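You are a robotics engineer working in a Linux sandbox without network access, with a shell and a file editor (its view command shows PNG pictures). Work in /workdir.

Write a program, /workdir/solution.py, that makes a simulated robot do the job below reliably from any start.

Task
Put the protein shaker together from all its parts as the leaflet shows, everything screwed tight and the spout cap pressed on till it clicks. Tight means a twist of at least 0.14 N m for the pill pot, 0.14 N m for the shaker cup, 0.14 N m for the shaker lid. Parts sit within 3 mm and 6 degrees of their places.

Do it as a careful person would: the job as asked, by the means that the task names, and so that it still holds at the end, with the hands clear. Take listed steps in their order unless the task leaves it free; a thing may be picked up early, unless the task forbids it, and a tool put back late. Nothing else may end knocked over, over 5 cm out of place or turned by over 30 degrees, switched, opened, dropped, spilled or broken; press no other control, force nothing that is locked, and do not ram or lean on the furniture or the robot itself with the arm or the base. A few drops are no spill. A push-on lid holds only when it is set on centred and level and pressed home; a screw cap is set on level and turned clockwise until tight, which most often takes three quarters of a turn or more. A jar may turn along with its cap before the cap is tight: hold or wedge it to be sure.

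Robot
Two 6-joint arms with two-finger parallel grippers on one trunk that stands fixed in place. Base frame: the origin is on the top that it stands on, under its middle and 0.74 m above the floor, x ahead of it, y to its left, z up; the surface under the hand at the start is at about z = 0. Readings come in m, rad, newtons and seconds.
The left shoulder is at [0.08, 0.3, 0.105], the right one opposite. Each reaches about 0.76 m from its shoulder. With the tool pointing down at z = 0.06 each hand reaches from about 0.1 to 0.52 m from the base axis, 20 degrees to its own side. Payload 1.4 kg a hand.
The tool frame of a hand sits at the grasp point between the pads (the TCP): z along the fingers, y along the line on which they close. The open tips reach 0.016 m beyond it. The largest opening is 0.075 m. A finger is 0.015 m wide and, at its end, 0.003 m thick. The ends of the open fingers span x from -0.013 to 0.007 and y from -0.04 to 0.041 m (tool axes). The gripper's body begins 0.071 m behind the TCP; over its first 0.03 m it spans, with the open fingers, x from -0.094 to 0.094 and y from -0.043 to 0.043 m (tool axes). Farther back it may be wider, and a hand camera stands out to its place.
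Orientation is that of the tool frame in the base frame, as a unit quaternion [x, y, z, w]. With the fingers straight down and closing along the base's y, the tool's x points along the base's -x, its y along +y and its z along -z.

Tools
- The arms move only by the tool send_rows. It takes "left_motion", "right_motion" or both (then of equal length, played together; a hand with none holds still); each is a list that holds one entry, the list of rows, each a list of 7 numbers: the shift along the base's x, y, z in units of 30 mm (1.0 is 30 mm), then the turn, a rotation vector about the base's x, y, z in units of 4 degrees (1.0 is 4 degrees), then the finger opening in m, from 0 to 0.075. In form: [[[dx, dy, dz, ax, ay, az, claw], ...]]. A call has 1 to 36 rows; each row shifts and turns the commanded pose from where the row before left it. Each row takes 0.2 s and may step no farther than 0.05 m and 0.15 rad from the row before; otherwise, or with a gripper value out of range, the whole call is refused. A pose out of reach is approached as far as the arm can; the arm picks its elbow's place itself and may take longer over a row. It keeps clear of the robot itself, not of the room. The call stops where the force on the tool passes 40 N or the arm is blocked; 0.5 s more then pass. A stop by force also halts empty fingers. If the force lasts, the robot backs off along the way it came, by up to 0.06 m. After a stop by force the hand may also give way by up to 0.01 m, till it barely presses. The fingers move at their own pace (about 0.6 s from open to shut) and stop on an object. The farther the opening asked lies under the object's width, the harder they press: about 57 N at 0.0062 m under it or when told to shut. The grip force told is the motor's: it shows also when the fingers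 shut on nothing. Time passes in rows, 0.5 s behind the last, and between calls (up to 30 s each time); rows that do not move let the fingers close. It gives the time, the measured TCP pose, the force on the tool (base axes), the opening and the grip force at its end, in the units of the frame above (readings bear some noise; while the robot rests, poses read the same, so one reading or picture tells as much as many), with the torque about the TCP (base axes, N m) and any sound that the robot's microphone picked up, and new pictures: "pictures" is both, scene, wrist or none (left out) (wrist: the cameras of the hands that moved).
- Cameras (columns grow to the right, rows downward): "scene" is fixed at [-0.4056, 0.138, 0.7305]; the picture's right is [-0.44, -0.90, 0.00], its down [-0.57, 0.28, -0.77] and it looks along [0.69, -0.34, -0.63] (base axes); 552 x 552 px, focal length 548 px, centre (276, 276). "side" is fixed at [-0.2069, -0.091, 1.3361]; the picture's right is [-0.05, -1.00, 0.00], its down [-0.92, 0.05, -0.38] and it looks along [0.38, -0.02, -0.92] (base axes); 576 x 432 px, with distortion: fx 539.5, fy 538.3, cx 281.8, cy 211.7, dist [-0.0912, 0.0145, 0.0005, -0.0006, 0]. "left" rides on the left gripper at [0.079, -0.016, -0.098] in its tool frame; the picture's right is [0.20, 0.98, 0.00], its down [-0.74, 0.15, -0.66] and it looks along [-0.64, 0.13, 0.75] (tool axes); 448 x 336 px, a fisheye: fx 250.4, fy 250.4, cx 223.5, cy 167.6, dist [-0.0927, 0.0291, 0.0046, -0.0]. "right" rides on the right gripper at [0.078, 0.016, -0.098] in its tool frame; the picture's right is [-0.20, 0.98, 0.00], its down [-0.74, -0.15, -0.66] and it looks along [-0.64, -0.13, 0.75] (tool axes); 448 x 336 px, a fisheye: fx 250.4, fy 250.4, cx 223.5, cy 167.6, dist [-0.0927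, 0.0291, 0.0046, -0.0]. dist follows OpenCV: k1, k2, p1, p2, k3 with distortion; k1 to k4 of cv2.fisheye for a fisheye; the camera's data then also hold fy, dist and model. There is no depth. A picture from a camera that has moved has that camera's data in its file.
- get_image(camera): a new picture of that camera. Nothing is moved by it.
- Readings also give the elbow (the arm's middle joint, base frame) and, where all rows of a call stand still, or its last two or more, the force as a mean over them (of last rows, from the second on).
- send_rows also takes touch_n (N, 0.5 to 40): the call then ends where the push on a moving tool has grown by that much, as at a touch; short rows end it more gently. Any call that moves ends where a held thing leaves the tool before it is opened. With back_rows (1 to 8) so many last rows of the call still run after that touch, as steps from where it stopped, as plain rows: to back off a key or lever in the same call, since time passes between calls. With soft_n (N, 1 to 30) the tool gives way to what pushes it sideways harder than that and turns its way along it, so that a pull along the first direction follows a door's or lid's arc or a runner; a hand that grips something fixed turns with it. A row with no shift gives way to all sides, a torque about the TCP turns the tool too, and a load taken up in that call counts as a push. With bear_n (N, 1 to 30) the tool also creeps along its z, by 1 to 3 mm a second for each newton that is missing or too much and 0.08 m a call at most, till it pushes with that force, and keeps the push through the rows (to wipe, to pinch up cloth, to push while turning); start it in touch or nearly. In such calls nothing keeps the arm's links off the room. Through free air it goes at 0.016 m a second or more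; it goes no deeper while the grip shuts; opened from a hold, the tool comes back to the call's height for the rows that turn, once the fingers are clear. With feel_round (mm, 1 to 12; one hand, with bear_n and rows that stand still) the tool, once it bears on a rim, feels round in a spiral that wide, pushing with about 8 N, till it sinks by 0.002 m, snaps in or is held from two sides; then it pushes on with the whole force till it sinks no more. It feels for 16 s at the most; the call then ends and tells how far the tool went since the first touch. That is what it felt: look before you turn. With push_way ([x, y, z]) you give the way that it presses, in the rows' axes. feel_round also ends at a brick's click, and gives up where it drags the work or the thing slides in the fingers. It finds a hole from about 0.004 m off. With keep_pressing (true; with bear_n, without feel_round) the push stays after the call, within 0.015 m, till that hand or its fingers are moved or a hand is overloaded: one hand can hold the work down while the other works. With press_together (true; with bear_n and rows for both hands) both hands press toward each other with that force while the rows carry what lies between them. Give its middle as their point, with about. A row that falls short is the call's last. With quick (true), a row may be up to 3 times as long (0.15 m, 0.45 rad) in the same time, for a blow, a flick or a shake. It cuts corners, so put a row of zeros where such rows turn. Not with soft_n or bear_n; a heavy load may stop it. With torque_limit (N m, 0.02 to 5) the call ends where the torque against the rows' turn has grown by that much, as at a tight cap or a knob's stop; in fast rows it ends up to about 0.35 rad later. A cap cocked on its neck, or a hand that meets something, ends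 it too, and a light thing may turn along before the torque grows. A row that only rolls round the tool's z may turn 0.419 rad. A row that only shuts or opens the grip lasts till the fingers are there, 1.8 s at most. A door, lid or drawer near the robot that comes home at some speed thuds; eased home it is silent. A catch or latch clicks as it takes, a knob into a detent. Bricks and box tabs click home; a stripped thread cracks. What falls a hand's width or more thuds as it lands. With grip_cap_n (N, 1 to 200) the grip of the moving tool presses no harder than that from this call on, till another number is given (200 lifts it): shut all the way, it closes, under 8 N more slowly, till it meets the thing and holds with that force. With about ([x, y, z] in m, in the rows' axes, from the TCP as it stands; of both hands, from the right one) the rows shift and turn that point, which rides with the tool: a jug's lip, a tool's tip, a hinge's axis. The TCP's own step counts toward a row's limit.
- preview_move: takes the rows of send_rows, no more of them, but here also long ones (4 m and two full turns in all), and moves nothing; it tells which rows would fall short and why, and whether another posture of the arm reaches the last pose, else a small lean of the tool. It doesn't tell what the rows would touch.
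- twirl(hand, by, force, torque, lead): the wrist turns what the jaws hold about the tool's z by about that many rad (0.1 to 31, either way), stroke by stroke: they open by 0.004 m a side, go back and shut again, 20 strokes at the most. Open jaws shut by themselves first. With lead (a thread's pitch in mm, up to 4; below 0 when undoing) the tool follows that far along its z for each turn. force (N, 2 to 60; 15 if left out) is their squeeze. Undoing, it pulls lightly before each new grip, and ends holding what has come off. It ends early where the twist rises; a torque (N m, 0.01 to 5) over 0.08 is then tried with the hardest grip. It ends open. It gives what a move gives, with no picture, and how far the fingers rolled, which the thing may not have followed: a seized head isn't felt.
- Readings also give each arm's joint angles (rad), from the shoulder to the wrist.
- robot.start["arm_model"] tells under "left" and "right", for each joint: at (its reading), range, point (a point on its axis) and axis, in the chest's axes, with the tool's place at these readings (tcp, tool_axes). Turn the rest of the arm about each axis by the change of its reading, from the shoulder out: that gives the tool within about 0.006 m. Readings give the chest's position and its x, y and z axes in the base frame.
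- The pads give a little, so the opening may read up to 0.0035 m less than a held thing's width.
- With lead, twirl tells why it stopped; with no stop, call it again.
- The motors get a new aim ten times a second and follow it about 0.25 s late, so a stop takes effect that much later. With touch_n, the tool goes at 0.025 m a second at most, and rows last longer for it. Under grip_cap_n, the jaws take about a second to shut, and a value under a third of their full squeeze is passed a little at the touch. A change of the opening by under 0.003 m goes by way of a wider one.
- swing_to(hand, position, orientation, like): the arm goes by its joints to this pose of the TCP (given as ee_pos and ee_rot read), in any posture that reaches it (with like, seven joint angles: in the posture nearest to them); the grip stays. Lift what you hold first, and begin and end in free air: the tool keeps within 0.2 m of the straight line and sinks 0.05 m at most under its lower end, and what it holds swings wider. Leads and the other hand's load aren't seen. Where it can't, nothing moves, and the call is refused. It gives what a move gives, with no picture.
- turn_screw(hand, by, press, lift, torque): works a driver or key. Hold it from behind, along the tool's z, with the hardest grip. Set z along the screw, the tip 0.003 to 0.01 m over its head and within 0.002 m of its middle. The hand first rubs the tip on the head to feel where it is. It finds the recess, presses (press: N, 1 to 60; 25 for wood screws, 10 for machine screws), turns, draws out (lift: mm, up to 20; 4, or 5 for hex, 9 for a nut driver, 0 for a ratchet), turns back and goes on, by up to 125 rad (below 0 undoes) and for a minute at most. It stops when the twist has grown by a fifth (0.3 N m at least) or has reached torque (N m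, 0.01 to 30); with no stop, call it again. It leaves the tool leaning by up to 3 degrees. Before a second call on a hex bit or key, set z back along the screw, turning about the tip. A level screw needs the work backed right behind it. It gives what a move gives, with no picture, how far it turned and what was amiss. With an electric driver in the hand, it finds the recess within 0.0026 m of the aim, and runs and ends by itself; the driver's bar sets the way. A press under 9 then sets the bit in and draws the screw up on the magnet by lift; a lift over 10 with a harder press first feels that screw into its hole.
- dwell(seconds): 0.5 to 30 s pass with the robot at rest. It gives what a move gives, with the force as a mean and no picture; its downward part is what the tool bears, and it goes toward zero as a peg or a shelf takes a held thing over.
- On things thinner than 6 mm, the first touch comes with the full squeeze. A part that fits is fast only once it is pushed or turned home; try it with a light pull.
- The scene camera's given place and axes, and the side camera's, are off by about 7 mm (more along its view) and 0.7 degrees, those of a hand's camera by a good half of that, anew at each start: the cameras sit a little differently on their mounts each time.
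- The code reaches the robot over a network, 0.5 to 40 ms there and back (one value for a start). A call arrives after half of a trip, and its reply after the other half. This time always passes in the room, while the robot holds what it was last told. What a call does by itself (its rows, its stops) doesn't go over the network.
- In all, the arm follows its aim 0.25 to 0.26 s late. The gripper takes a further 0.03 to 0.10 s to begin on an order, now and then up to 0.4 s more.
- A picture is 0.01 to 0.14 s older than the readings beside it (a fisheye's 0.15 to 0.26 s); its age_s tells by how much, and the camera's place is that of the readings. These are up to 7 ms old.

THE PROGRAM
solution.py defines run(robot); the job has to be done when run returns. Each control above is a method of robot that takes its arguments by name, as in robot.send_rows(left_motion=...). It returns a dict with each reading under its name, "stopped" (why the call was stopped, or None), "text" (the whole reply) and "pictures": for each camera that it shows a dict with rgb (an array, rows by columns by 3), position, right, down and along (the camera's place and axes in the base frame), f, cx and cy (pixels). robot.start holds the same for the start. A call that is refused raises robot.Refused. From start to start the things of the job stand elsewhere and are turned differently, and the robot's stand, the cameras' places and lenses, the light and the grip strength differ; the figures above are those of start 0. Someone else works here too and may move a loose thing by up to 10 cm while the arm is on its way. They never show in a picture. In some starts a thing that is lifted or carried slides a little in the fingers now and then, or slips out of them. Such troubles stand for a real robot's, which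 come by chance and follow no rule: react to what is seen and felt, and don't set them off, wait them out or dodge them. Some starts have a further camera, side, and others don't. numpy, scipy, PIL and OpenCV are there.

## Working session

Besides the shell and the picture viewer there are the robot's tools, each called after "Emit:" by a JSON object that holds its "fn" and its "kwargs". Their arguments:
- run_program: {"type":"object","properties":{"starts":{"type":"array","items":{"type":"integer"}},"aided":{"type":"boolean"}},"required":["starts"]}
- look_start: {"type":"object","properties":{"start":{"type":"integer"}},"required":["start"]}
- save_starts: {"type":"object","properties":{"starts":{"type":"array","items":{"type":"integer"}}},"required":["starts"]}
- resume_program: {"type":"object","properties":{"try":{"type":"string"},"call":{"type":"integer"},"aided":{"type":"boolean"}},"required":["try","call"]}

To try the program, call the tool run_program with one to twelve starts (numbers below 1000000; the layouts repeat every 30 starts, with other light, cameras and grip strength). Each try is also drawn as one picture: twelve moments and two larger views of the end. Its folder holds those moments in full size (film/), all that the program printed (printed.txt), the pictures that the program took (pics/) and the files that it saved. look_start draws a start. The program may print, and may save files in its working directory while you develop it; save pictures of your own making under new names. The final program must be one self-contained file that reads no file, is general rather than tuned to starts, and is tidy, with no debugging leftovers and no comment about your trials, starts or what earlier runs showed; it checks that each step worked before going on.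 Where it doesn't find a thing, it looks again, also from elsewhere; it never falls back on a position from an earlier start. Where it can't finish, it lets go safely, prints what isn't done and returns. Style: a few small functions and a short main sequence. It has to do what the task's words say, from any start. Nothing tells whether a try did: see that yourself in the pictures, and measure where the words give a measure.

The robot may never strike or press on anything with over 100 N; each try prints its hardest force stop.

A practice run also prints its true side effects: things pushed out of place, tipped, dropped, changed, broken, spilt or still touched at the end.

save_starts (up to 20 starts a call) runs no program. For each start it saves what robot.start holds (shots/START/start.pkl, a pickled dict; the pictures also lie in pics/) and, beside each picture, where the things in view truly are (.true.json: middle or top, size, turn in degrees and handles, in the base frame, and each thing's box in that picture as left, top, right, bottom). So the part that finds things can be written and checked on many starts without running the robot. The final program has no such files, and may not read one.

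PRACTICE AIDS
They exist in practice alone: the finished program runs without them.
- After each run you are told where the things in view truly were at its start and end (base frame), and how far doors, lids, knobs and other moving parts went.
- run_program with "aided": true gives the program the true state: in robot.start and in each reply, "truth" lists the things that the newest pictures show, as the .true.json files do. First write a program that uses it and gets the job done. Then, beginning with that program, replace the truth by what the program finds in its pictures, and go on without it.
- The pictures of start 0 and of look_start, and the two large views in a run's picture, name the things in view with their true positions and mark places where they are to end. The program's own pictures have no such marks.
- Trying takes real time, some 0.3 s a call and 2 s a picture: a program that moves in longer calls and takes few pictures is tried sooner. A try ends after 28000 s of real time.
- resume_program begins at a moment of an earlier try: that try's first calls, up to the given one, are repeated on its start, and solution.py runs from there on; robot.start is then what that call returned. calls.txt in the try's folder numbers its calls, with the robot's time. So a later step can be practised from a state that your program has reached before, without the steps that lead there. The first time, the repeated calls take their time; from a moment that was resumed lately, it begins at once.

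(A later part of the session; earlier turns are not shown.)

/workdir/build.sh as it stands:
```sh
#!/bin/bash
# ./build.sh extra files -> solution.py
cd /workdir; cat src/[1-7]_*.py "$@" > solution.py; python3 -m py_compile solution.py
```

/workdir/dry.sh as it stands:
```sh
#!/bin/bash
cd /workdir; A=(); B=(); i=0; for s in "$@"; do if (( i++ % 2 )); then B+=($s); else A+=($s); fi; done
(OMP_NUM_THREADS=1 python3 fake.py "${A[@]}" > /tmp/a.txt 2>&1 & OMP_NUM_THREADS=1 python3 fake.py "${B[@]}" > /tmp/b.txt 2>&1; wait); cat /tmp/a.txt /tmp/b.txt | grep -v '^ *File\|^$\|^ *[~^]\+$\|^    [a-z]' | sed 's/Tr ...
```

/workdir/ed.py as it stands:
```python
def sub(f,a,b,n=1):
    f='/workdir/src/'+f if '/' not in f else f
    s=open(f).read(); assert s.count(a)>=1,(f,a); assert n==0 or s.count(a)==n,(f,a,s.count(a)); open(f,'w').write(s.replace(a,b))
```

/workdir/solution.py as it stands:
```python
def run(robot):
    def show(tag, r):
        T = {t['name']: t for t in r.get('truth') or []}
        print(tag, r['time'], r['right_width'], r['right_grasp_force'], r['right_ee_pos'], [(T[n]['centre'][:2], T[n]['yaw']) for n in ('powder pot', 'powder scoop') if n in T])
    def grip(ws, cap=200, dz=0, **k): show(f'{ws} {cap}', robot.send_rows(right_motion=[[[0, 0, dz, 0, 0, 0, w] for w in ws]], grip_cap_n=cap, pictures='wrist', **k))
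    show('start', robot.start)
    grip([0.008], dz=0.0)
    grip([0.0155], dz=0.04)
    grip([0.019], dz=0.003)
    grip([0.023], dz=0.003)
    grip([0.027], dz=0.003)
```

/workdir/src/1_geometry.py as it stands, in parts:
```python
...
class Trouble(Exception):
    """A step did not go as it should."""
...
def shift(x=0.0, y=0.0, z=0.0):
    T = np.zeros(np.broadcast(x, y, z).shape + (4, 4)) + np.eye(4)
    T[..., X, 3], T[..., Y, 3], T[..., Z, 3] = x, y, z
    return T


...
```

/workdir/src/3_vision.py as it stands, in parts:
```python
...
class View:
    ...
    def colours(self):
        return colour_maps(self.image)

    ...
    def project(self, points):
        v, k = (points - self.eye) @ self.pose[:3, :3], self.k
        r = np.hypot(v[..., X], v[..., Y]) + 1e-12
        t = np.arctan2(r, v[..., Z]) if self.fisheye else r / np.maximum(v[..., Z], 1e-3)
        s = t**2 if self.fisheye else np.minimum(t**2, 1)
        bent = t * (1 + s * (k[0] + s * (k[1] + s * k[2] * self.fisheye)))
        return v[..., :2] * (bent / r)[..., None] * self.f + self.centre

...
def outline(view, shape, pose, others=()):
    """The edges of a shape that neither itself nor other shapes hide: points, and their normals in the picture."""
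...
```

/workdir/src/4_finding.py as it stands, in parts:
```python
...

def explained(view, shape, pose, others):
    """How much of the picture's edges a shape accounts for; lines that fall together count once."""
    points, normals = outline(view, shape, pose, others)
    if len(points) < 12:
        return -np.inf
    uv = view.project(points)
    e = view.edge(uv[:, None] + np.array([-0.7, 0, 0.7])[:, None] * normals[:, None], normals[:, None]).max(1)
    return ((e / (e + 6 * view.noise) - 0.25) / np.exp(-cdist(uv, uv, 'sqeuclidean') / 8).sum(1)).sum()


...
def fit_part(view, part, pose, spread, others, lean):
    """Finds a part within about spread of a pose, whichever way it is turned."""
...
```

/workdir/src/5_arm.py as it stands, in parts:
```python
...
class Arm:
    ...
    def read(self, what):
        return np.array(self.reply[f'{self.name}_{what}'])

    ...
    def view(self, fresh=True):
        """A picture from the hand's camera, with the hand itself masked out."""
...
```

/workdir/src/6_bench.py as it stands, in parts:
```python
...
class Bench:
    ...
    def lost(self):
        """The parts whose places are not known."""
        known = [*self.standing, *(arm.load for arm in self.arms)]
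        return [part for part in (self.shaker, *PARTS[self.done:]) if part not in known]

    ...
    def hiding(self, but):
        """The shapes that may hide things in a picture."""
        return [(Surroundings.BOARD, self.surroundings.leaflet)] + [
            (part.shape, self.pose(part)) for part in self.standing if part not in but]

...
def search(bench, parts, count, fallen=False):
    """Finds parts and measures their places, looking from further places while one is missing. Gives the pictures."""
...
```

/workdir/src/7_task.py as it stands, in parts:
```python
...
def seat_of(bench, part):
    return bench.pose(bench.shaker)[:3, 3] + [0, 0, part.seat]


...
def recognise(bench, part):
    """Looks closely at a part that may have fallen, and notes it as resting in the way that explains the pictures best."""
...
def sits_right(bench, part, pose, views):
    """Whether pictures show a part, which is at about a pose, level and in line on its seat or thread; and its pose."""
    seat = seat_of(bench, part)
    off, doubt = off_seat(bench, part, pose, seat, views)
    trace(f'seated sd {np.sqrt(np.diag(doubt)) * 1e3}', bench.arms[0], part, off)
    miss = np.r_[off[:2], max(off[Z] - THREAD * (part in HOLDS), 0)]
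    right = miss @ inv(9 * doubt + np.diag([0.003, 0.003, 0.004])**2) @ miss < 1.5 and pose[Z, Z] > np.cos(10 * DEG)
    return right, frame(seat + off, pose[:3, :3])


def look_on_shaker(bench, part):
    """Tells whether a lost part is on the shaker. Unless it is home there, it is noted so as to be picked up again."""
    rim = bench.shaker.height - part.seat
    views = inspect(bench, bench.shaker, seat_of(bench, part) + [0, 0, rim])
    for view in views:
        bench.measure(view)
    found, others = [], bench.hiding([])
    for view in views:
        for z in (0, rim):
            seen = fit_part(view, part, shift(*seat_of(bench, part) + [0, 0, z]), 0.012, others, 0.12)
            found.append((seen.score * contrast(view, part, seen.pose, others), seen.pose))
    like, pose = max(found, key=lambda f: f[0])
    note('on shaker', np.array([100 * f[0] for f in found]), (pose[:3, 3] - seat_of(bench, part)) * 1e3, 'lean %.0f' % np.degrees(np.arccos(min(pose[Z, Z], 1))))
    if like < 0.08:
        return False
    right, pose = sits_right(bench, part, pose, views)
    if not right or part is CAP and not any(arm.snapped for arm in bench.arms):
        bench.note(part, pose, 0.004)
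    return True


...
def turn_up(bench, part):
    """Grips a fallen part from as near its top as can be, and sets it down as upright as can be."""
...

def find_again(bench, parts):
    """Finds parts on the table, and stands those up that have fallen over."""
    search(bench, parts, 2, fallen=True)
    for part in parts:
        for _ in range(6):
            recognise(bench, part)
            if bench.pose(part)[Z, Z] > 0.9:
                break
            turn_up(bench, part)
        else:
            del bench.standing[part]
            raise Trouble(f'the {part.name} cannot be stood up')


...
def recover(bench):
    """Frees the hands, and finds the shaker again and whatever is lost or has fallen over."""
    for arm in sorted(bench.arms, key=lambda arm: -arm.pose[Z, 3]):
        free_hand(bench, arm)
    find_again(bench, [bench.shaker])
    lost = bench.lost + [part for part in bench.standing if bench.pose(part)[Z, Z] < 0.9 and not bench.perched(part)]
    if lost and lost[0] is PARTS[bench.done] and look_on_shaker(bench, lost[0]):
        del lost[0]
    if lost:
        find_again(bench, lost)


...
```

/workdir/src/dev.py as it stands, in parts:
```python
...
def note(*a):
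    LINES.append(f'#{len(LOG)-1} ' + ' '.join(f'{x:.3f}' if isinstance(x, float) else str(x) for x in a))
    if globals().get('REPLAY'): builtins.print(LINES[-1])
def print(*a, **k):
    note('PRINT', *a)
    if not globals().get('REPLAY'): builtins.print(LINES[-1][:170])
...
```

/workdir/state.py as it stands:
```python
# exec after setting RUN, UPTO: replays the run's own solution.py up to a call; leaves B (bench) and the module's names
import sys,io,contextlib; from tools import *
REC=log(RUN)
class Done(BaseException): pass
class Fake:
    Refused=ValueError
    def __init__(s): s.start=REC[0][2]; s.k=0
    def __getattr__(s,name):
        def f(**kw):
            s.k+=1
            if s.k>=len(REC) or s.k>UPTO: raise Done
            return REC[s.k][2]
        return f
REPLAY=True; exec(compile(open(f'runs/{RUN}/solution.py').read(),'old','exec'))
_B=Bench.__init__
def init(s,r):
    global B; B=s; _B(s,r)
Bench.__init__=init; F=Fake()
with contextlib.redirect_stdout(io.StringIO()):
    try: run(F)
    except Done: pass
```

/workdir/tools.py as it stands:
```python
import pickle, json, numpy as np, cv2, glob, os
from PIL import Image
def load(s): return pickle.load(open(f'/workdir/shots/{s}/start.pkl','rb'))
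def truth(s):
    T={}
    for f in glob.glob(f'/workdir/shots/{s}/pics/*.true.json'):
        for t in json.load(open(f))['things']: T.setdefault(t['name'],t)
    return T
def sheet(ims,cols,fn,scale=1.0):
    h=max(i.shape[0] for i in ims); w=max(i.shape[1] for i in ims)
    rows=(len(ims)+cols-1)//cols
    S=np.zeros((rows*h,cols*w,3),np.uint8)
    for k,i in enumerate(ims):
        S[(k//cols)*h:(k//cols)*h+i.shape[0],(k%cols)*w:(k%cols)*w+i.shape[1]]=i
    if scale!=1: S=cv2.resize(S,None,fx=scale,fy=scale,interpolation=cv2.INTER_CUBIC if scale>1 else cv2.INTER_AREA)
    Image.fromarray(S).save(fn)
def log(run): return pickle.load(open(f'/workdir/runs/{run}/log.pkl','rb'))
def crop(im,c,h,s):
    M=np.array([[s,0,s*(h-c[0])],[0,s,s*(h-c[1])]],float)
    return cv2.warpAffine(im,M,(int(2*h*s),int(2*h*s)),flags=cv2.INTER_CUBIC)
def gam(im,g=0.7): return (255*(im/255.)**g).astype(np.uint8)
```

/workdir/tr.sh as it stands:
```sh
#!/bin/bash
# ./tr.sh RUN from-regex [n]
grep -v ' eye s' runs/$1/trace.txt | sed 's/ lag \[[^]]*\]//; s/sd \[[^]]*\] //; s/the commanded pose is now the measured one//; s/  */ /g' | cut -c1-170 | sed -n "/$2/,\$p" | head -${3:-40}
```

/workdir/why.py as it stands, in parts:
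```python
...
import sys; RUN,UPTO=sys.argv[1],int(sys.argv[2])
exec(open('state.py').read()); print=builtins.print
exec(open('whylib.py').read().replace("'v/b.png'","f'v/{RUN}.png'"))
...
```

```bash
cd /workdir && cat > t.py <<'EOF'
from ed import sub
sub('4_finding.py', '''def explained(view''', '''def tint(view, part, pose, others):
    """How much of a part's outline, as far as it is in sight, has the part's colour beside it."""
    points, _ = outline(view, part.shape, pose, others)
    colour = cv2.dilate(view.colours[part.colour], np.ones((4, 4)))
    return view.at(colour, view.project(points)).mean() if len(points) else 0.0


def explained(view''')
s = open('src/7_task.py').read()
a, b = s.index("    found, others = [], bench.hiding([])\n    for view in views:\n        for z in (0, rim):"), s.index("    right, pose = sits_right(bench, part, pose, views)\n    if not right or part is CAP")
s = s[:a] + '''    others, levels = bench.hiding([]), []
    for z in (0, rim):
        fits = [fit_part(view, part, shift(*seat_of(bench, part) + [0, 0, z]), 0.012, others, 0.12) for view in views]
        likes = [seen.score * tint(view, part, seen.pose, others)**2 for view, seen in zip(views, fits)]
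        levels.append((np.mean(likes), fits[np.argmax(likes)].pose))
        note('on shaker', 100 * np.array(likes), (levels[-1][1][:3, 3] - seat_of(bench, part)) * 1e3, 'lean %.0f' % np.degrees(np.arccos(min(levels[-1][1][Z, Z], 1))))
    like, pose = max(levels, key=lambda level: level[0])
    if like < 0.06:
        return False
''' + s[b:]
open('src/7_task.py', 'w').write(s)
sub('7_task.py', """    right = miss @ inv(9 * doubt + np.diag([0.003, 0.003, 0.004])**2) @ miss < 1.5 and pose[Z, Z] > np.cos(10 * DEG)""",
"""    leeway = np.diag([0.003, 0.003, 0.004 + 0.1 * (bench.shaker.height - part.seat)])**2
    right = miss @ inv(9 * doubt + leeway) @ miss < 1.5 and pose[Z, Z] > np.cos(10 * DEG)""")
sub('7_task.py', '''def find_again(bench, parts):
    """Finds parts on the table, and stands those up that have fallen over."""
    search(bench, parts, 2, fallen=True)
    for part in parts:
        for _ in range(6):
            recognise(bench, part)
            if bench.pose(part)[Z, Z] > 0.9:
                break
            turn_up(bench, part)
        else:
            del bench.standing[part]
            raise Trouble(f'the {part.name} cannot be stood up')
''', '''def stand_up(bench, part):
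    for _ in range(6):
        recognise(bench, part)
        if bench.pose(part)[Z, Z] > 0.9:
            return
        turn_up(bench, part)
    del bench.standing[part]
    raise Trouble(f'the {part.name} cannot be stood up')


def find_again(bench, parts):
    """Finds parts on the table, and stands those up that have fallen over."""
    search(bench, parts, 2, fallen=True)
    for part in parts:
        if part is bench.lifted or bench.pose(part)[Z, Z] < 0.9:
            stand_up(bench, part)
''')
sub('7_task.py', """    if lost and lost[0] is PARTS[bench.done] and look_on_shaker(bench, lost[0]):""",
"""    if lost and lost[0] is PARTS[bench.done] is bench.lifted and look_on_shaker(bench, lost[0]):""")
EOF
python3 t.py; ./build.sh src/dev.py; cat > t.py <<'EOF'
RUN='030_start7'; UPTO=215
src=open('state.py').read().replace("with contextlib","""
CASES=[]
_sr=sits_right
def sits_right(bench,part,pose,views):
    if len(views)>2 or F.k>130: CASES.append((F.k,views,seat_of(bench,part),bench.hiding([])))
    return _sr(bench,part,pose,views)
with contextlib""")
exec(src)
new=open('src/4_finding.py').read(); exec(new[new.index('def tint'):new.index('def explained')])
for k,views,seat,others in CASES:
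  for part,z0 in ((SCOOP,0),(PILL_POT,0.036)):
    for z in (0,0.045 if part is SCOOP else 0.009):
        fits=[fit_part(v,part,shift(*seat+[0,0,z+z0]),0.012,others,0.12) for v in views]
        builtins.print(k,part.name,z,[(round(s.score,2),round(float(tint(v,part,s.pose,others)),2),(s.pose[:3,3]-seat)*1e3) for v,s in zip(views,fits)])
EOF
python3 t.py | sed 's/np.float64//g; s/array//g'
```

```text
151 scoop 0 [((0.05), 0.58, ([-7.8, -9.3, -4.5])), ((0.34), 0.77, ([-2.1,  5.9, 13.3])), ((0.3), 1.0, ([-3.6,  4.9, -1.1]))]
151 scoop 0.045 [((0.15), 0.17, ([-6.9, -1. , 45.3])), ((0.28), 0.77, ([-1.8,  5.9, 42.8])), ((0.17), 0.11, ([-7.5,  4.8, 39. ]))]
151 pill pot 0 [((0.11), 0.0, ([ 0. , -0.9, 39.2])), ((0.29), 0.0, ([ 4.2,  4.7, 22. ])), ((0.12), 0.0, ([-0.6,  8.5, 18.6]))]
151 pill pot 0.009 [((0.15), 0.0, ([-8.4, 11.2, 55.1])), ((0.29), 0.0, ([ 4.2,  4.6, 22. ])), ((0.11), 0.01, ([ 1.3,  0.2, 40.2]))]
182 scoop 0 [(0.0, 0.0, ([ 8.7,  6. , -4.8])), ((0.35), 0.56, ([-14.9,   1.2, -15.4])), ((0.21), 1.0, ([-3.1,  3.9,  1.9]))]
182 scoop 0.045 [((0.15), 0.18, ([-5.7, -2.6, 42.8])), ((0.24), 0.89, ([-2.1,  6.3, 42.8])), ((0.17), 0.11, ([-7.1,  0.2, 42.8]))]
182 pill pot 0 [((0.1), 0.0, ([-0.4,  0.2, 38.9])), ((0.29), 0.0, ([ 5.4,  7.2, 24.1])), ((0.13), 0.0, ([-0.9,  6.6, 20.4]))]
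182 pill pot 0.009 [((0.15), 0.0, ([-5. , 10.1, 53.2])), ((0.28), 0.0, ([ 5.2,  6.7, 23.7])), ((0.11), 0.03, ([ 6.9, -4.9, 50.7]))]
214 scoop 0 [((0.19), 1.0, ([ -0. , -11.6,  -1.1])), ((0.26), 0.81, ([-3.3,  8.2, 17.7])), ((0.37), 1.0, ([-2.9,  2.1,  2.2]))]
214 scoop 0.045 [((0.15), 0.17, ([-11. ,   1.5,  47.6])), ((0.29), 0.9, ([-4.7,  2.9, 31. ])), ((0.18), 0.12, ([-7.4,  7.5, 38.1]))]
214 pill pot 0 [((0.1), 0.0, ([-2.1, -0.2, 40.3])), ((0.28), 0.0, ([ 2.8,  4.7, 19.6])), ((0.14), 0.0, ([ 0.4,  7.2, 17.2]))]
214 pill pot 0.009 [((0.15), 0.0, ([-6.7,  8.7, 54.9])), ((0.28), 0.0, ([ 3.3,  5.3, 20.9])), ((0.12), 0.05, ([ 9.2, 17. , 45.6]))]
```

```bash
cd /workdir && cat fake.py | head -120; ./dry.sh 24 28 5 6
```

```text
# kinematic dry run without pictures: python3 fake.py starts...
import sys, time; from tools import *
REPLAY=True
exec(open('solution.py').read())
class Fake:
    Refused=ValueError
    def __init__(s,k):
        s.start=load(k); s.start['pictures'].pop('side') if os.environ.get('NOSIDE') else 0; s.start['truth']=list(truth(k).values()); s.r=dict(s.start); s.r['text']=''; s.r['text']=''; s.r['stopped']=None; s.r['truth']=None; s.n=0
    def send_rows(s,**kw):
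        r=dict(s.r)
        for h in ('left','right'):
            for row in kw.get(h+'_motion',[[]])[0]:
                assert np.linalg.norm(row[:3])*.03<.05 and np.linalg.norm(row[3:6])*np.radians(4)<.15,row
                if row[6]>0: r[h+'_width']=row[6]
                r[h+'_ee_pos']=np.array(r[h+'_ee_pos'])+np.array(row[:3])*.03
                r[h+'_ee_rot']=(Rotation.from_rotvec(np.radians(4)*np.array(row[3:6]))*Rotation.from_quat(r[h+'_ee_rot'])).as_quat()
            sd=1 if h=='left' else -1; q=angles(frame(np.array(r[h+'_ee_pos']),Rotation.from_quat(r[h+'_ee_rot']).as_matrix()),shift(0.06,0.3*sd,0.1053))
            r[h+'_joint angles']=[-sd*q[0],q[1],0,q[2],q[3],-sd*q[4]+np.pi/2,-sd*q[5]]
        s.r=r; return r
def survey(b,_):
    global B; B=b
    for p in [b.shaker]+PARTS[1:]: b.note(p,true_pose(p),0.003)
    S=b.surroundings; bare=np.ones(MAP.shape[:2],bool)
    x,y,_=np.moveaxis(apply(inv(S.leaflet),MAP.reshape(-1,3)).reshape(MAP.shape),-1,0)
    bare=(x<0)&(cv2.morphologyEx(S.table.astype(np.uint8),cv2.MORPH_CLOSE,np.ones((41,41)))>0)
    mine=[TN.get(p.name,p.name) for p in PARTS]
    for n,t in TRUTH.items():
        if n not in mine and 'leaflet' not in n: bare&=norm(MAP[...,:2]-t['centre'][:2],axis=-1)>min(max(t['size'][:2])/2,0.05)
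    S.mark_bare(bare)
    for a in b.arms: park(b,a)
Bench.measure=lambda s,v,near=0:{p:np.zeros(3) for p in s.standing}
_view=Arm.view
Arm.view=lambda s,fresh=True:None if fresh else _view(s,False)
off_seat=lambda bench,part,pose,seat,views:(pose[:3,3]-seat,np.eye(3)*1e-8)
STEPS[0]=(survey,None)
Arm.blot=lambda s,v:None
sight_load=lambda *a,**k:None
def close_on(arm,part,grip,force=0): arm.robot.robot.r[arm.name+'_width']=grip.width; arm.grip(0)
press_home=lambda arm,*a:setattr(arm,'snapped',True)
trace=lambda *a:None
def wind(bench,arm,part,twist):
    arm.follow(angles(shift(*seat_of(bench,part))@HOLDS[part][1].poses(twist.tilt,np.linspace(*twist.stroke,30)),arm.base)); bench.turned=9
def recover(b): raise RuntimeError('gave up')
_p=builtins.print
_pick=pick
def pick(b,p,c): _p(f'{p.name[:5]} {c.arm.name[0]}{c.tilt/DEG:.0f} {c.room*1e3:.0f}',end='; '); return _pick(b,p,c)
_sd=set_down
def set_down(b,a,place): _p('MOVE to',(place[:2,3]*1e3).round(),end='; '); _sd(b,a,place)
def note(*a):
    if a[0]=='twist': _p(f'<{a[1][0]} {a[2]:.0f} t{a[3][1]:.0f} s{a[3][2]-a[3][3]:.0f}>',end=' ')
    elif a[0]=='==' and not os.environ.get('V'): pass
    elif a[0]=='PRINT' or os.environ.get('V'): _p(*a,end='; ')
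def print(*a): _p('!',*a,end='; ')
exec(open("dbg.py").read())
for k in sys.argv[1:]: TRUTH.clear(); LOG.clear(); _p('start',k,end=': '); run(Fake(int(k)))
start 24: scoop r0 20; pill  r0 13; <r 13 t70 s60> # 39  last):
TypeError: close_on() takes from 3 to 4 positional arguments but 5 were given
calls 39 cpu 16
start 5: scoop r0 44; MOVE to [ 155. -420.]; scoop r0 20; pill  r0 13; <r 13 t70 s60> # 49  last):
TypeError: close_on() takes from 3 to 4 positional arguments but 5 were given
calls 49 cpu 27
start 28: shake r0 23; MOVE to [ 400. -175.]; scoop r0 24; MOVE to [ 120. -420.]; scoop r-12 14; pill  r0 12; <r 12 t62 s40> # 59  last):
TypeError: close_on() takes from 3 to 4 positional arguments but 5 were given
calls 59 cpu 26
start 6: shake r0 18; MOVE to [ 365. -210.]; scoop r-12 19; pill  r0 13; <r 13 t70 s60> # 50  last):
TypeError: close_on() takes from 3 to 4 positional arguments but 5 were given
calls 50 cpu 19
```

Emit:
{"fn": "run_program", "kwargs": {"starts": [5,6,7,10,11,13,14,15], "aided": true}}

```text
start 5: the program ran to its end; ended at 949 s after 620 calls; force stops 0; side effects: none; picture: runs/036_start5/film.png
truly, at the start (base frame, m): powder pot middle [0.275, -0.103, 0.025], turned 138.0 degrees; powder scoop middle [0.303, -0.223, 0.022], turned 59.0 degrees; pill divider middle [0.422, -0.166, 0.012], turned 163.0 degrees; carry loop middle [0.369, -0.048, 0.004], turned -85.0 degrees; mixing grid middle [0.161, -0.232, 0.01], turned 7.0 degrees; pill pot middle [0.268, 0.072, 0.019], turned -29.0 degrees; shaker cup middle [0.326, -0.404, 0.081], turned 132.0 degrees; shaker lid middle [0.466, -0.268, 0.016], turned -89.0 degrees; spout cap middle [0.603, -0.357, 0.01], turned -87.0 degrees; leaflet middle [0.512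, 0.096, 0.133], turned -45.0 degrees; red day pod middle [0.579, -0.517, 0.014], turned -41.0 degrees; green day pod middle [0.637, -0.459, 0.014], turned -48.0 degrees; blue day pod middle [0.695, -0.401, 0.014], turned -39.0 degrees; yellow day pod middle [0.629, -0.566, 0.014], turned -43.0 degrees; purple day pod middle [0.687, -0.508, 0.014], turned -47.0 degrees; pink day pod middle [0.745, -0.45, 0.014], turned -42.0 degrees
truly, at the end (base frame, m): powder pot middle [0.279, -0.1, 0.025], turned 136.0 degrees; powder scoop middle [0.28, -0.101, 0.026], turned -136.0 degrees; pill divider middle [0.274, -0.099, 0.065], turned 73.0 degrees; carry loop middle [0.266, -0.104, 0.218], turned -165.0 degrees; mixing grid middle [0.28, -0.101, 0.234], turned 52.0 degrees; pill pot middle [0.279, -0.1, 0.059], turned 44.0 degrees; shaker cup middle [0.279, -0.1, 0.151], turned 11.0 degrees; shaker lid middle [0.279, -0.1, 0.244], turned -45.0 degrees; spout cap middle [0.603, -0.357, 0.01], turned -87.0 degrees; leaflet middle [0.512, 0.096, 0.133], turned -45.0 degrees
#618 PRINT Trouble: the shaker is not where it was.
#620 PRINT Trouble: no free way for the left arm.
#620 PRINT Trouble: no free way for the left arm.
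#620 PRINT Trouble: no free way for the left arm.
#620 PRINT Trouble: no free way for the left arm.
#620 PRINT Trouble: no free way for the left arm.
#620 PRINT Not done: tighten the lid, put on the spout cap.
calls 621 cpu 126

start 6: the program ran to its end; ended at 1192 s after 761 calls; force stops 0; side effects: none; picture: runs/036_start6/film.png
truly, at the start (base frame, m): powder pot middle [0.314, -0.009, 0.025], turned -165.0 degrees; powder scoop middle [0.452, -0.205, 0.022], turned -51.0 degrees; pill divider middle [0.203, -0.052, 0.012], turned 24.0 degrees; carry loop middle [0.289, -0.166, 0.004], turned 30.0 degrees; mixing grid middle [0.38, -0.096, 0.01], turned -39.0 degrees; pill pot middle [0.197, 0.091, 0.019], turned -9.0 degrees; shaker cup middle [0.275, -0.358, 0.081], turned 70.0 degrees; shaker lid middle [0.079, -0.058, 0.016], turned 154.0 degrees; spout cap middle [0.416, -0.398, 0.01], turned -41.0 degrees; green day pod middle [0.531, -0.424, 0.014], turned -48.0 degrees; red day pod middle [0.473, -0.482, 0.014], turned -41.0 degrees; blue day pod middle [0.589, -0.366, 0.014], turned -39.0 degrees; purple day pod middle [0.581, -0.473, 0.014], turned -47.0 degrees; yellow day pod middle [0.523, -0.531, 0.014], turned -43.0 degrees; pink day pod middle [0.639, -0.415, 0.014], turned -42.0 degrees; orange day pod middle [0.672, -0.332, 0.014], turned -50.0 degrees
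truly, at the end (base frame, m): powder pot middle [0.375, -0.211, 0.025], turned 67.0 degrees; carry loop middle [0.387, -0.21, 0.218], turned -1.0 degrees; mixing grid middle [0.374, -0.211, 0.234], turned -55.0 degrees; pill pot middle [0.375, -0.211, 0.059], turned 43.0 degrees; shaker cup middle [0.375, -0.211, 0.151], turned -67.0 degrees; shaker lid middle [0.375, -0.211, 0.239], turned -163.0 degrees; spout cap middle [0.375, -0.211, 0.249], turned -11.0 degrees; red day pod middle [0.473, -0.482, 0.014], turned -41.0 degrees; green day pod middle [0.531, -0.424, 0.014], turned -48.0 degrees; yellow day pod middle [0.523, -0.531, 0.014], turned -43.0 degrees; blue day pod middle [0.589, -0.366, 0.014], turned -39.0 degrees; purple day pod middle [0.581, -0.473, 0.014], turned -47.0 degrees
#442 PRINT Trouble: the carry loop is not where it was.
#761 PRINT The shaker is put together.
calls 762 cpu 135

start 7: the program ran to its end; ended at 1221 s after 825 calls; force stops 0; side effects: none; picture: runs/036_start7/film.png
truly, at the start (base frame, m): powder pot middle [0.402, -0.165, 0.025], turned 175.0 degrees; powder scoop middle [0.202, -0.233, 0.022], turned 149.0 degrees; pill divider middle [0.154, -0.033, 0.012], turned -47.0 degrees; carry loop middle [0.572, -0.203, 0.004], turned 122.0 degrees; mixing grid middle [0.28, -0.012, 0.01], turned -36.0 degrees; pill pot middle [0.194, 0.044, 0.019], turned 79.0 degrees; shaker cup middle [0.263, -0.113, 0.081], turned 61.0 degrees; shaker lid middle [0.311, -0.272, 0.016], turned 149.0 degrees; spout cap middle [0.135, -0.209, 0.01], turned 97.0 degrees; red day pod middle [0.508, -0.446, 0.014], turned -41.0 degrees; green day pod middle [0.566, -0.388, 0.014], turned -48.0 degrees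; leaflet middle [0.464, 0.133, 0.133], turned -47.0 degrees; blue day pod middle [0.624, -0.33, 0.014], turned -39.0 degrees; yellow day pod middle [0.558, -0.496, 0.014], turned -43.0 degrees; purple day pod middle [0.616, -0.438, 0.014], turned -47.0 degrees; pink day pod middle [0.674, -0.38, 0.014], turned -42.0 degrees
truly, at the end (base frame, m): powder pot middle [0.392, -0.033, 0.025], turned -72.0 degrees; pill divider middle [0.397, -0.033, 0.065], turned -109.0 degrees; carry loop middle [0.379, -0.036, 0.218], turned -165.0 degrees; mixing grid middle [0.391, -0.033, 0.234], turned -52.0 degrees; pill pot middle [0.392, -0.033, 0.059], turned -110.0 degrees; shaker cup middle [0.392, -0.033, 0.151], turned -122.0 degrees; shaker lid middle [0.392, -0.033, 0.239], turned 15.0 degrees; spout cap middle [0.392, -0.033, 0.249], turned 173.0 degrees; leaflet middle [0.464, 0.133, 0.133], turned -47.0 degrees; red day pod middle [0.508, -0.446, 0.014], turned -41.0 degrees; green day pod middle [0.566, -0.388, 0.014], turned -48.0 degrees; yellow day pod middle [0.558, -0.496, 0.014], turned -43.0 degrees
#208 PRINT Trouble: the fingers missed the pill pot.
#825 PRINT The shaker is put together.
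calls 826 cpu 126

start 10: the program ran to its end; ended at 630 s after 365 calls; force stops 0; side effects: none; picture: runs/036_start10/film.png
truly, at the start (base frame, m): powder pot middle [0.382, -0.348, 0.025], turned 169.0 degrees; powder scoop middle [0.294, -0.111, 0.022], turned -20.0 degrees; pill divider middle [0.367, -0.086, 0.012], turned -45.0 degrees; carry loop middle [0.23, -0.181, 0.004], turned 22.0 degrees; mixing grid middle [0.135, -0.218, 0.01], turned 123.0 degrees; pill pot middle [0.152, -0.042, 0.019], turned 84.0 degrees; shaker cup middle [0.357, -0.231, 0.081], turned 29.0 degrees; shaker lid middle [0.239, -0.315, 0.016], turned 97.0 degrees; spout cap middle [0.452, -0.281, 0.01], turned -158.0 degrees; green day pod middle [0.566, -0.459, 0.014], turned -48.0 degrees; red day pod middle [0.508, -0.517, 0.014], turned -41.0 degrees; blue day pod middle [0.624, -0.401, 0.014], turned -39.0 degrees; leaflet middle [0.486, 0.048, 0.133], turned -45.0 degrees; purple day pod middle [0.616, -0.508, 0.014], turned -47.0 degrees; yellow day pod middle [0.558, -0.566, 0.014], turned -43.0 degrees; pink day pod middle [0.674, -0.45, 0.014], turned -42.0 degrees
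truly, at the end (base frame, m): powder pot middle [0.273, 0.017, 0.025], turned -121.0 degrees; pill divider middle [0.277, 0.019, 0.065], turned -58.0 degrees; carry loop middle [0.25, -0.207, 0.004], turned 63.0 degrees; mixing grid middle [0.135, -0.218, 0.01], turned 123.0 degrees; pill pot middle [0.273, 0.017, 0.059], turned 166.0 degrees; shaker cup middle [0.183, -0.139, 0.029], turned -172.0 degrees; shaker lid middle [0.239, -0.315, 0.016], turned 97.0 degrees; spout cap middle [0.452, -0.281, 0.01], turned -158.0 degrees; leaflet middle [0.486, 0.048, 0.133], turned -45.0 degrees; red day pod middle [0.508, -0.517, 0.014], turned -41.0 degrees; green day pod middle [0.566, -0.459, 0.014], turned -48.0 degrees
#341 PRINT Trouble: the cup is not seen at the shaker.
#365 PRINT Trouble: the cup is not where it was.
#365 PRINT Trouble: no free way for the left arm.
#365 PRINT Trouble: no free way for the left arm.
#365 PRINT Trouble: no free way for the left arm.
#365 PRINT Trouble: no free way for the left arm.
#365 PRINT Not done: put on the cup, tighten the cup, put on the carry loop, put on the mixing grid, put on the lid, tighten the lid, put on the spout cap.
calls 366 cpu 134

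start 11: the program ran to its end; ended at 1251 s after 850 calls; force stops 0; side effects: none; picture: runs/036_start11/film.png
truly, at the start (base frame, m): powder pot middle [0.385, -0.064, 0.025], turned 75.0 degrees; powder scoop middle [0.225, -0.154, 0.022], turned 87.0 degrees; pill divider middle [0.137, 0.031, 0.012], turned 12.0 degrees; carry loop middle [0.253, -0.065, 0.004], turned 156.0 degrees; mixing grid middle [0.44, 0.126, 0.01], turned -89.0 degrees; pill pot middle [0.186, -0.223, 0.019], turned -77.0 degrees; shaker cup middle [0.365, -0.164, 0.081], turned -20.0 degrees; shaker lid middle [0.418, -0.296, 0.016], turned -176.0 degrees; spout cap middle [0.252, -0.385, 0.01], turned 65.0 degrees; blue day pod middle [0.408, -0.525, 0.014], turned -84.0 degrees; green day pod middle [0.326, -0.525, 0.014], turned -93.0 degrees; leaflet middle [0.628, -0.11, 0.133], turned -90.0 degrees; red day pod middle [0.244, -0.525, 0.014], turned -86.0 degrees; orange day pod middle [0.49, -0.56, 0.014], turned -95.0 degrees; pink day pod middle [0.408, -0.595, 0.014], turned -87.0 degrees; purple day pod middle [0.326, -0.595, 0.014], turned -92.0 degrees
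truly, at the end (base frame, m): powder pot middle [0.335, -0.028, 0.025], turned 65.0 degrees; carry loop middle [0.332, -0.015, 0.218], turned 100.0 degrees; mixing grid middle [0.334, -0.028, 0.234], turned -109.0 degrees; pill pot middle [0.335, -0.028, 0.059], turned 150.0 degrees; shaker cup middle [0.335, -0.028, 0.151], turned 166.0 degrees; shaker lid middle [0.335, -0.028, 0.239], turned 48.0 degrees; spout cap middle [0.335, -0.028, 0.249], turned 156.0 degrees; red day pod middle [0.244, -0.525, 0.014], turned -86.0 degrees; green day pod middle [0.326, -0.525, 0.014], turned -93.0 degrees; yellow day pod middle [0.244, -0.595, 0.014], turned -88.0 degrees; blue day pod middle [0.408, -0.525, 0.014], turned -84.0 degrees; purple day pod middle [0.326, -0.595, 0.014], turned -92.0 degrees; pink day pod middle [0.408, -0.595, 0.014], turned -87.0 degrees; orange day pod middle [0.49, -0.56, 0.014], turned -95.0 degrees
#444 PRINT Trouble: the left arm cannot reach.
#850 PRINT The shaker is put together.
calls 851 cpu 134

start 13: the program ran to its end; ended at 1370 s after 838 calls; force stops 0; side effects: none; picture: runs/036_start13/film.png
truly, at the start (base frame, m): powder pot middle [0.394, -0.284, 0.025], turned -38.0 degrees; powder scoop middle [0.213, -0.154, 0.022], turned -93.0 degrees; pill divider middle [0.261, 0.026, 0.012], turned -91.0 degrees; carry loop middle [0.262, -0.27, 0.004], turned 50.0 degrees; mixing grid middle [0.185, -0.234, 0.01], turned -170.0 degrees; pill pot middle [0.327, -0.165, 0.019], turned 62.0 degrees; shaker cup middle [0.579, -0.247, 0.081], turned 120.0 degrees; shaker lid middle [0.386, -0.039, 0.016], turned -95.0 degrees; spout cap middle [0.508, -0.361, 0.01], turned -60.0 degrees;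 red day pod middle [0.544, -0.482, 0.014], turned -41.0 degrees; green day pod middle [0.602, -0.424, 0.014], turned -48.0 degrees; blue day pod middle [0.66, -0.366, 0.014], turned -39.0 degrees; leaflet middle [0.551, 0.041, 0.133], turned -46.0 degrees; yellow day pod middle [0.593, -0.531, 0.014], turned -43.0 degrees; purple day pod middle [0.651, -0.473, 0.014], turned -47.0 degrees; pink day pod middle [0.709, -0.415, 0.014], turned -42.0 degrees
truly, at the end (base frame, m): powder pot middle [0.441, -0.104, 0.025], turned -107.0 degrees; carry loop middle [0.453, -0.098, 0.218], turned 30.0 degrees; mixing grid middle [0.441, -0.105, 0.234], turned 128.0 degrees; pill pot middle [0.441, -0.104, 0.059], turned -127.0 degrees; shaker cup middle [0.441, -0.104, 0.151], turned -31.0 degrees; shaker lid middle [0.442, -0.104, 0.239], turned 145.0 degrees; spout cap middle [0.442, -0.104, 0.249], turned -15.0 degrees; red day pod middle [0.544, -0.482, 0.014], turned -41.0 degrees
#64 PRINT Trouble: the fingers missed the scoop.
#524 PRINT Trouble: the carry loop is not where it was.
#838 PRINT The shaker is put together.
calls 839 cpu 184

start 14: the program ran to its end; ended at 1506 s after 897 calls; force stops 0; side effects: none; picture: runs/036_start14/film.png
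truly, at the start (base frame, m): powder pot middle [0.238, 0.122, 0.025], turned 30.0 degrees; powder scoop middle [0.178, -0.258, 0.022], turned 162.0 degrees; pill divider middle [0.173, 0.059, 0.012], turned -19.0 degrees; carry loop middle [0.097, -0.079, 0.004], turned -134.0 degrees; mixing grid middle [0.232, 0.0, 0.01], turned -9.0 degrees; pill pot middle [0.369, -0.183, 0.019], turned 43.0 degrees; shaker cup middle [0.527, -0.155, 0.081], turned 173.0 degrees; shaker lid middle [0.324, -0.112, 0.016], turned -39.0 degrees; spout cap middle [0.23, -0.094, 0.01], turned 63.0 degrees; red day pod middle [0.473, -0.411, 0.014], turned -41.0 degrees; green day pod middle [0.531, -0.353, 0.014], turned -48.0 degrees; blue day pod middle [0.589, -0.295, 0.014], turned -39.0 degrees; yellow day pod middle [0.523, -0.46, 0.014], turned -43.0 degrees; purple day pod middle [0.581, -0.402, 0.014], turned -47.0 degrees; leaflet middle [0.473, 0.121, 0.133], turned -46.0 degrees; pink day pod middle [0.639, -0.344, 0.014], turned -42.0 degrees
truly, at the end (base frame, m): powder pot middle [0.308, -0.239, 0.025], turned -129.0 degrees; pill divider middle [0.313, -0.239, 0.065], turned -84.0 degrees; carry loop middle [0.295, -0.238, 0.218], turned 179.0 degrees; mixing grid middle [0.308, -0.238, 0.234], turned -54.0 degrees; pill pot middle [0.308, -0.239, 0.059], turned -116.0 degrees; shaker cup middle [0.308, -0.239, 0.151], turned -15.0 degrees; shaker lid middle [0.308, -0.239, 0.239], turned 124.0 degrees; spout cap middle [0.308, -0.239, 0.249], turned 33.0 degrees; red day pod middle [0.473, -0.411, 0.014], turned -41.0 degrees; leaflet middle [0.473, 0.121, 0.133], turned -46.0 degrees; green day pod middle [0.531, -0.353, 0.014], turned -48.0 degrees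; yellow day pod middle [0.523, -0.46, 0.014], turned -43.0 degrees; purple day pod middle [0.581, -0.402, 0.014], turned -47.0 degrees
#254 PRINT Trouble: the fingers missed the pill pot.
#319 PRINT Trouble: the fingers missed the pill pot.
#897 PRINT The shaker is put together.
calls 898 cpu 199

start 15: the program ran to its end; ended at 1125 s after 765 calls; force stops 0; side effects: none; picture: runs/036_start15/film.png
truly, at the start (base frame, m): powder pot middle [0.448, -0.106, 0.025], turned 49.0 degrees; powder scoop middle [0.312, -0.173, 0.022], turned 151.0 degrees; pill divider middle [0.172, -0.237, 0.012], turned 49.0 degrees; carry loop middle [0.524, -0.261, 0.004], turned -178.0 degrees; mixing grid middle [0.125, 0.149, 0.01], turned 165.0 degrees; pill pot middle [0.227, -0.034, 0.019], turned -63.0 degrees; shaker cup middle [0.301, -0.362, 0.081], turned -64.0 degrees; shaker lid middle [0.365, -0.021, 0.016], turned 38.0 degrees; spout cap middle [0.435, -0.469, 0.01], turned -166.0 degrees; leaflet middle [0.445, 0.14, 0.133], turned -48.0 degrees; red day pod middle [0.544, -0.482, 0.014], turned -41.0 degrees; green day pod middle [0.602, -0.424, 0.014], turned -48.0 degrees; blue day pod middle [0.66, -0.366, 0.014], turned -39.0 degrees; yellow day pod middle [0.593, -0.531, 0.014], turned -43.0 degrees; purple day pod middle [0.651, -0.473, 0.014], turned -47.0 degrees; pink day pod middle [0.709, -0.415, 0.014], turned -42.0 degrees
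truly, at the end (base frame, m): powder pot middle [0.447, -0.103, 0.025], turned 40.0 degrees; powder scoop middle [0.448, -0.105, 0.026], turned 83.0 degrees; carry loop middle [0.435, -0.11, 0.218], turned -151.0 degrees; mixing grid middle [0.446, -0.103, 0.234], turned 83.0 degrees; pill pot middle [0.447, -0.103, 0.059], turned 83.0 degrees; shaker cup middle [0.447, -0.103, 0.151], turned 156.0 degrees; shaker lid middle [0.447, -0.103, 0.239], turned -159.0 degrees; spout cap middle [0.447, -0.103, 0.249], turned -91.0 degrees; leaflet middle [0.445, 0.14, 0.133], turned -48.0 degrees; red day pod middle [0.544, -0.482, 0.014], turned -41.0 degrees
#765 PRINT The shaker is put together.
calls 766 cpu 104
```

```bash
cd /workdir; awk 'NR%8==1' /tmp/mem.txt | head -12; ls runs | tail -8; ./tr.sh 036_start5 'put_on lid' 40; echo; ./tr.sh 036_start10 'put_on cup' 50
```

```text
15:41 315 1 1.46
15:49 3013 33 10.32
15:57 2979 33 0.38
16:05 2699 29 0.58
16:13 2644 29 0.35
16:21 2249 25 0.16
16:29 1115 9 0.06
16:37 310 1 0.04
16:45 283 1 0.00
16:53 281 1 0.00
17:01 279 1 0.00
17:09 284 1 0.06
036_start10
036_start11
036_start13
036_start14
036_start15
036_start5
036_start6
036_start7
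#539 == put_on lid t 845
#542 look right lid [ 0.1 -0. 0.1]
#551 watch [-75. 55.] 0.230 worth 3.3 room 0.033 clear 0.023
#560 r [-0.8 0.4 35.9] F [1.7 1.9 2.1] Tz 0.010 w 0.0219 true [ 0. 1. 35.5] tilt 0 0 yaw -45.0 11.0
#563 r [-1.6 -0. 28.4] F [1.1 2.2 3.1] Tz -0.050 w 0.0219 true [ 0. 0. 27.5] tilt 0 0 yaw -45.0 11.0
#567 r [ 0.3 0.3 23.9] F [-0.3 0.6 -0.6] Tz -0.040 w 0.0219 true [ 1. 0. 23.5] tilt 0 0 yaw -45.0 11.0
#572 r [ 1.4 0.5 23.5] F [ 1.2 -0.6 1.1] Tz 0.010 w 0.0219 true [ 1. 0. 23.5] tilt 0 0 yaw -45.0 11.0
#578 r [ 1.2 0.2 22.8] F [-1.2 -0.5 -2.3] Tz -0.020 w 0.0219 true [ 0. -1. 23.5] tilt 0 0 yaw -45.0 11.0
#586 r [-0.2 0.3 23.7] F [-1. -0.9 -2.3] Tz 0.020 w 0.0219 true [-1. -1. 23.5] tilt 0 0 yaw -45.0 11.0
#600 r [-0.6 -0. 14.3] F [ 1.7 -0.7 0.9] Tz 0.030 w 0.0219 true [-1. -1. 14.5] tilt 0 0 yaw -45.0 11.0
#603 r lowered [0. 0. 4.5] F [-1.2 -1.4 0.2] Tz -0.020 w 0.0219 true [0. 0. 4.5] tilt 0 0 yaw -44.0 11.0
#607 l seated [-0.3 -0.1 5.9] F [-0.5 0. -0.1] Tz 0.030 w 0.075 true [0. 0. 5.5] tilt 0 0 yaw -44.0 11.0
#607 == tighten lid t 919
#607 twist right 12.096 [ -90. 60. -30. -110.]
#610 look right shaker [0. 0.4 0.3]
#616 r hold [0. 0. 0.] F [ 0.1 0. -0.4] Tz -0.010 w 0.0564 true [ 279. -100. 0.] tilt 0 0 yaw 136.0 11.0
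#618 look left shaker None
#618 PRINT Trouble: the shaker is not where it was.
#620 PRINT Trouble: no free way for the left arm.
#620 PRINT Trouble: no free way for the left arm.
#620 PRINT Trouble: no free way for the left arm.
#620 PRINT Trouble: no free way for the left arm.
#620 PRINT Trouble: no free way for the left arm.
#620 PRINT Not done: tighten the lid, put on the spout cap.

#318 == put_on cup t 524
#321 look right cup [ 0.1 -0.1 0.1]
#331 SLID [-2.1 -0.4 -3.3] [-1.2 -0.1 0.8] lean 0.4 score 0.29
#332 watch [-75. 42.] 0.230 worth 3.5 room 0.031 clear 0.115
#341 PRINT Trouble: the cup is not seen at the shaker.
#345 LOAD NOT SEEN score 0.25
#365 look left cup None
#365 PRINT Trouble: the cup is not where it was.
#365 PRINT Trouble: no free way for the left arm.
#365 PRINT Trouble: no free way for the left arm.
#365 PRINT Trouble: no free way for the left arm.
#365 PRINT Trouble: no free way for the left arm.
#365 PRINT Not done: put on the cup, tighten the cup, put on the carry loop, put on the mixing grid, put on the lid, tighten the lid, put on the spout cap.
```

```bash
cd /workdir && python3 t2.py 036; for s in 7 14; do ./tr.sh 036_start$s 'tighten pill' 30 | grep -v watch | head -22; echo; done
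```

```text
036_start10 before [-1. -1.] after [-1.  0.] moved [1. 2.] | 1.3 1.0 1.0 1.4
036_start11 before [0. 0.] after [-0.  1.] moved [ 1. -0.] | 1.1 1.7 0.9 0.2 1.0
036_start13 before [-1.  1.] after [-1.  0.] moved [0. 0.] | 1.4 1.1 1.4 1.4 1.7 2.2
036_start14 before [0. 0.] after [0. 0.] moved [0. 0.] | 0.4 1.8
036_start15 before [-1.  0.] after [-2.  1.] moved [2. 1.] | 2.2 2.1 2.0 2.1 2.1 2.2 2.2 2.2 1.8 1.6
036_start5 before [ 1. -1.] after [0. 0.] moved [0. 0.] | 0.1 1.0 0.0 0.0 0.3 1.0 1.0 1.0 1.1
036_start6 before [-1.  0.] after [-2. -0.] moved [6. 0.] | 2.1 1.4 2.2 2.1 1.7 2.0
036_start7 before [-1.  0.] after [0. 0.] moved [-0.  2.] | 0.2 1.0
#169 == tighten pill pot t 298
#169 twist right 11.839 [-75. 62. -15. -55.]
#172 look right shaker [0.1 0.2 0. ]
#181 r hold [0. 0. 0.] F [0.3 0.4 1. ] Tz -0.010 w 0.0562 true [397. -35. 0.] tilt 0 0 yaw -62.0 61.0
#183 look left shaker [ 0.1 -0.1 0.8]
#190 l hold [0. 0. 0.] F [-0.6 0.6 0.6] Tz 0.020 w 0.049 true [396. -35. 0.] tilt 0 0 yaw -62.0 61.0
#193 l stroke 39 of 0 [0. 0. 0.] F [-3.8 2.8 -0.6] Tz 0.050 w 0.049 true [0. 0. 4.] tilt 0 0 yaw 39.0 -62.0
#199 l stroke 39 of 39 [0. 0. 0.] F [-1.1 0.9 -0.2] Tz 0.060 w 0.0481 true [0. 0. 4.] tilt 0 0 yaw -1.0 -62.0
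#205 l stroke 39 of 79 [0. 0. 0.] F [-2.9 2. 0.6] Tz 0.050 w 0.0482 true [1. 0. 4.] tilt 0 0 yaw -41.0 -62.0
#208 PRINT Trouble: the fingers missed the pill pot.
#226 twist right 11.839 [-75. 62. -15. -55.]
#228 look right shaker [0. 0.1 0. ]
#237 r hold [0. 0. 0.] F [-0.6 -0.5 0.3] Tz 0.000 w 0.0562 true [396. -34. 0.] tilt 0 0 yaw -63.0 61.0
#239 look left shaker [ 0.1 -0. 0.4]
#248 l hold [0. 0. 0.] F [ 0.9 0. -1.3] Tz 0.040 w 0.0491 true [396. -34. 0.] tilt 0 0 yaw -63.0 61.0
#251 l stroke 40 of 118 [0. 0. 0.] F [ 0.3 -0.4 -0.4] Tz -0.070 w 0.0491 true [0. 0. 4.] tilt 0 0 yaw -78.0 -63.0
#257 l stroke 40 of 157 [0. 0. 0.] F [-2.9 1.2 0.2] Tz -0.010 w 0.0482 true [0. 0. 3.] tilt 0 0 yaw -118.0 -63.0
#263 l stroke 40 of 197 [0. 0. 0.] F [ 0.6 -0.8 -0.1] Tz 0.000 w 0.0482 true [0. 0. 3.] tilt 0 0 yaw -158.0 -62.0
#269 l stroke 40 of 237 [0. 0. 0.] F [-2.1 1.7 -0.6] Tz -0.010 w 0.0482 true [0. 0. 3.] tilt 0 0 yaw 162.0 -62.0
#275 l stroke 40 of 277 [0. 0. 0.] F [-0.1 -0.3 0.6] Tz 0.060 w 0.049 true [0. 0. 2.] tilt 0 0 yaw 123.0 -62.0
#281 l stroke 40 of 317 [0. 0. 0.] F [ 1.1 -3.2 0. ] Tz 0.040 w 0.0482 true [1. 1. 1.] tilt 1 1 yaw 83.0 -62.0
#287 l stroke 40 of 357 [0. 0. 0.] F [-1.3 0.7 0.6] Tz 0.050 w 0.0482 true [1. 1. 1.] tilt 1 1 yaw 43.0 -62.0

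#222 == tighten pill pot t 463
#222 twist right 11.839 [-105. 62. -45. -85.]
#225 look right shaker [0.1 0.1 0. ]
#231 r hold [0. 0. 0.] F [ 0.4 0.5 -0.1] Tz 0.000 w 0.0562 true [ 305. -245. 0.] tilt 0 0 yaw -118.0 173.0
#233 look left shaker [ 0.3 -0. 1.4]
#242 l hold [0. 0. 0.] F [ 1.6 -2.5 0.2] Tz -0.020 w 0.0488 true [ 305. -245. 0.] tilt 0 0 yaw -118.0 173.0
#245 l stroke 39 of 0 [0. 0. 0.] F [-3.2 5.3 -0.4] Tz 0.000 w 0.0488 true [1. 0. 5.] tilt 1 0 yaw 35.0 -118.0
#251 l stroke 39 of 39 [0. 0. 0.] F [-2.1 3.8 -0.5] Tz 0.080 w 0.0481 true [0. 0. 4.] tilt 0 0 yaw -4.0 -118.0
#254 PRINT Trouble: the fingers missed the pill pot.
#272 twist right 11.839 [-105. 62. -45. -85.]
#274 look right shaker [-0. 0.2 0.1]
#278 r hold [0. 0. 0.] F [ 0. -0.7 0. ] Tz -0.020 w 0.0562 true [ 304. -244. 0.] tilt 0 0 yaw -117.0 173.0
#280 look left shaker [0.2 0.2 0.1]
#289 l hold [0. 0. 0.] F [-0.8 1.7 -0.1] Tz 0.040 w 0.0492 true [ 304. -244. 0.] tilt 0 0 yaw -117.0 173.0
#292 l stroke 39 of 79 [0. 0. 0.] F [-1.2 0.7 0.8] Tz 0.030 w 0.0492 true [0. 0. 4.] tilt 0 0 yaw -42.0 -117.0
#298 l stroke 40 of 118 [0. 0. 0.] F [-2.5 4.9 0. ] Tz 0.040 w 0.049 true [1. 0. 3.] tilt 0 0 yaw -81.0 -117.0
#304 l stroke 40 of 158 [0. 0. 0.] F [-3.1 3.5 0.3] Tz 0.080 w 0.0482 true [0. 0. 3.] tilt 0 0 yaw -121.0 -117.0
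#310 l stroke 40 of 197 [0. 0. 0.] F [-2.5 3.6 -0.2] Tz 0.060 w 0.0482 true [0. 0. 3.] tilt 0 0 yaw -160.0 -117.0
#316 l stroke 40 of 237 [0. 0. 0.] F [-3.1 4.6 0.5] Tz 0.020 w 0.0482 true [0. 0. 2.] tilt 0 0 yaw 161.0 -117.0
#319 PRINT Trouble: the fingers missed the pill pot.
#337 twist right 11.839 [-105. 62. -45. -85.]
#339 look right shaker [-0.1 0.1 0. ]
```

```bash
cd /workdir && python3 -c "
from tools import *
for r,ks in (('036_start7',[207,208]),('036_start14',[253,254,318,319])):
    L=log(r)
    for k in ks: print(r,k,L[k][2]['left_width'],L[k][2]['left_ee_pos'])
    print([round(L[k][2]['left_ee_pos'][2]*1e3,1) for k in range(ks[0]-18,ks[0]+2)])
" ; (python3 replay.py 036_start5 618 618 runs/036_start5/solution.py >/dev/null; cp v/a.png v/b.png) 
```

```text
036_start7 207 0.0612 [0.3891, -0.0354, 0.0974]
036_start7 208 0.0 [0.3907, -0.0359, 0.0996]
[96.0, 95.8, 94.7, 93.1, 93.9, 94.4, 98.3, 98.3, 97.5, 95.3, 96.6, 96.4, 97.7, 97.4, 97.0, 94.6, 95.8, 95.9, 97.4, 99.6]
036_start14 253 0.0611 [0.2853, -0.2498, 0.1187]
036_start14 254 0.0 [0.2862, -0.2494, 0.1181]
036_start14 318 0.0612 [0.286, -0.2487, 0.1161]
036_start14 319 0.0 [0.2876, -0.2479, 0.1163]
[113.1, 114.7, 114.8, 114.9, 112.5, 113.6, 113.5, 113.4, 112.2, 112.4, 113.3, 116.7, 117.0, 116.9, 115.9, 116.1, 117.3, 117.1, 118.7, 118.1]
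```

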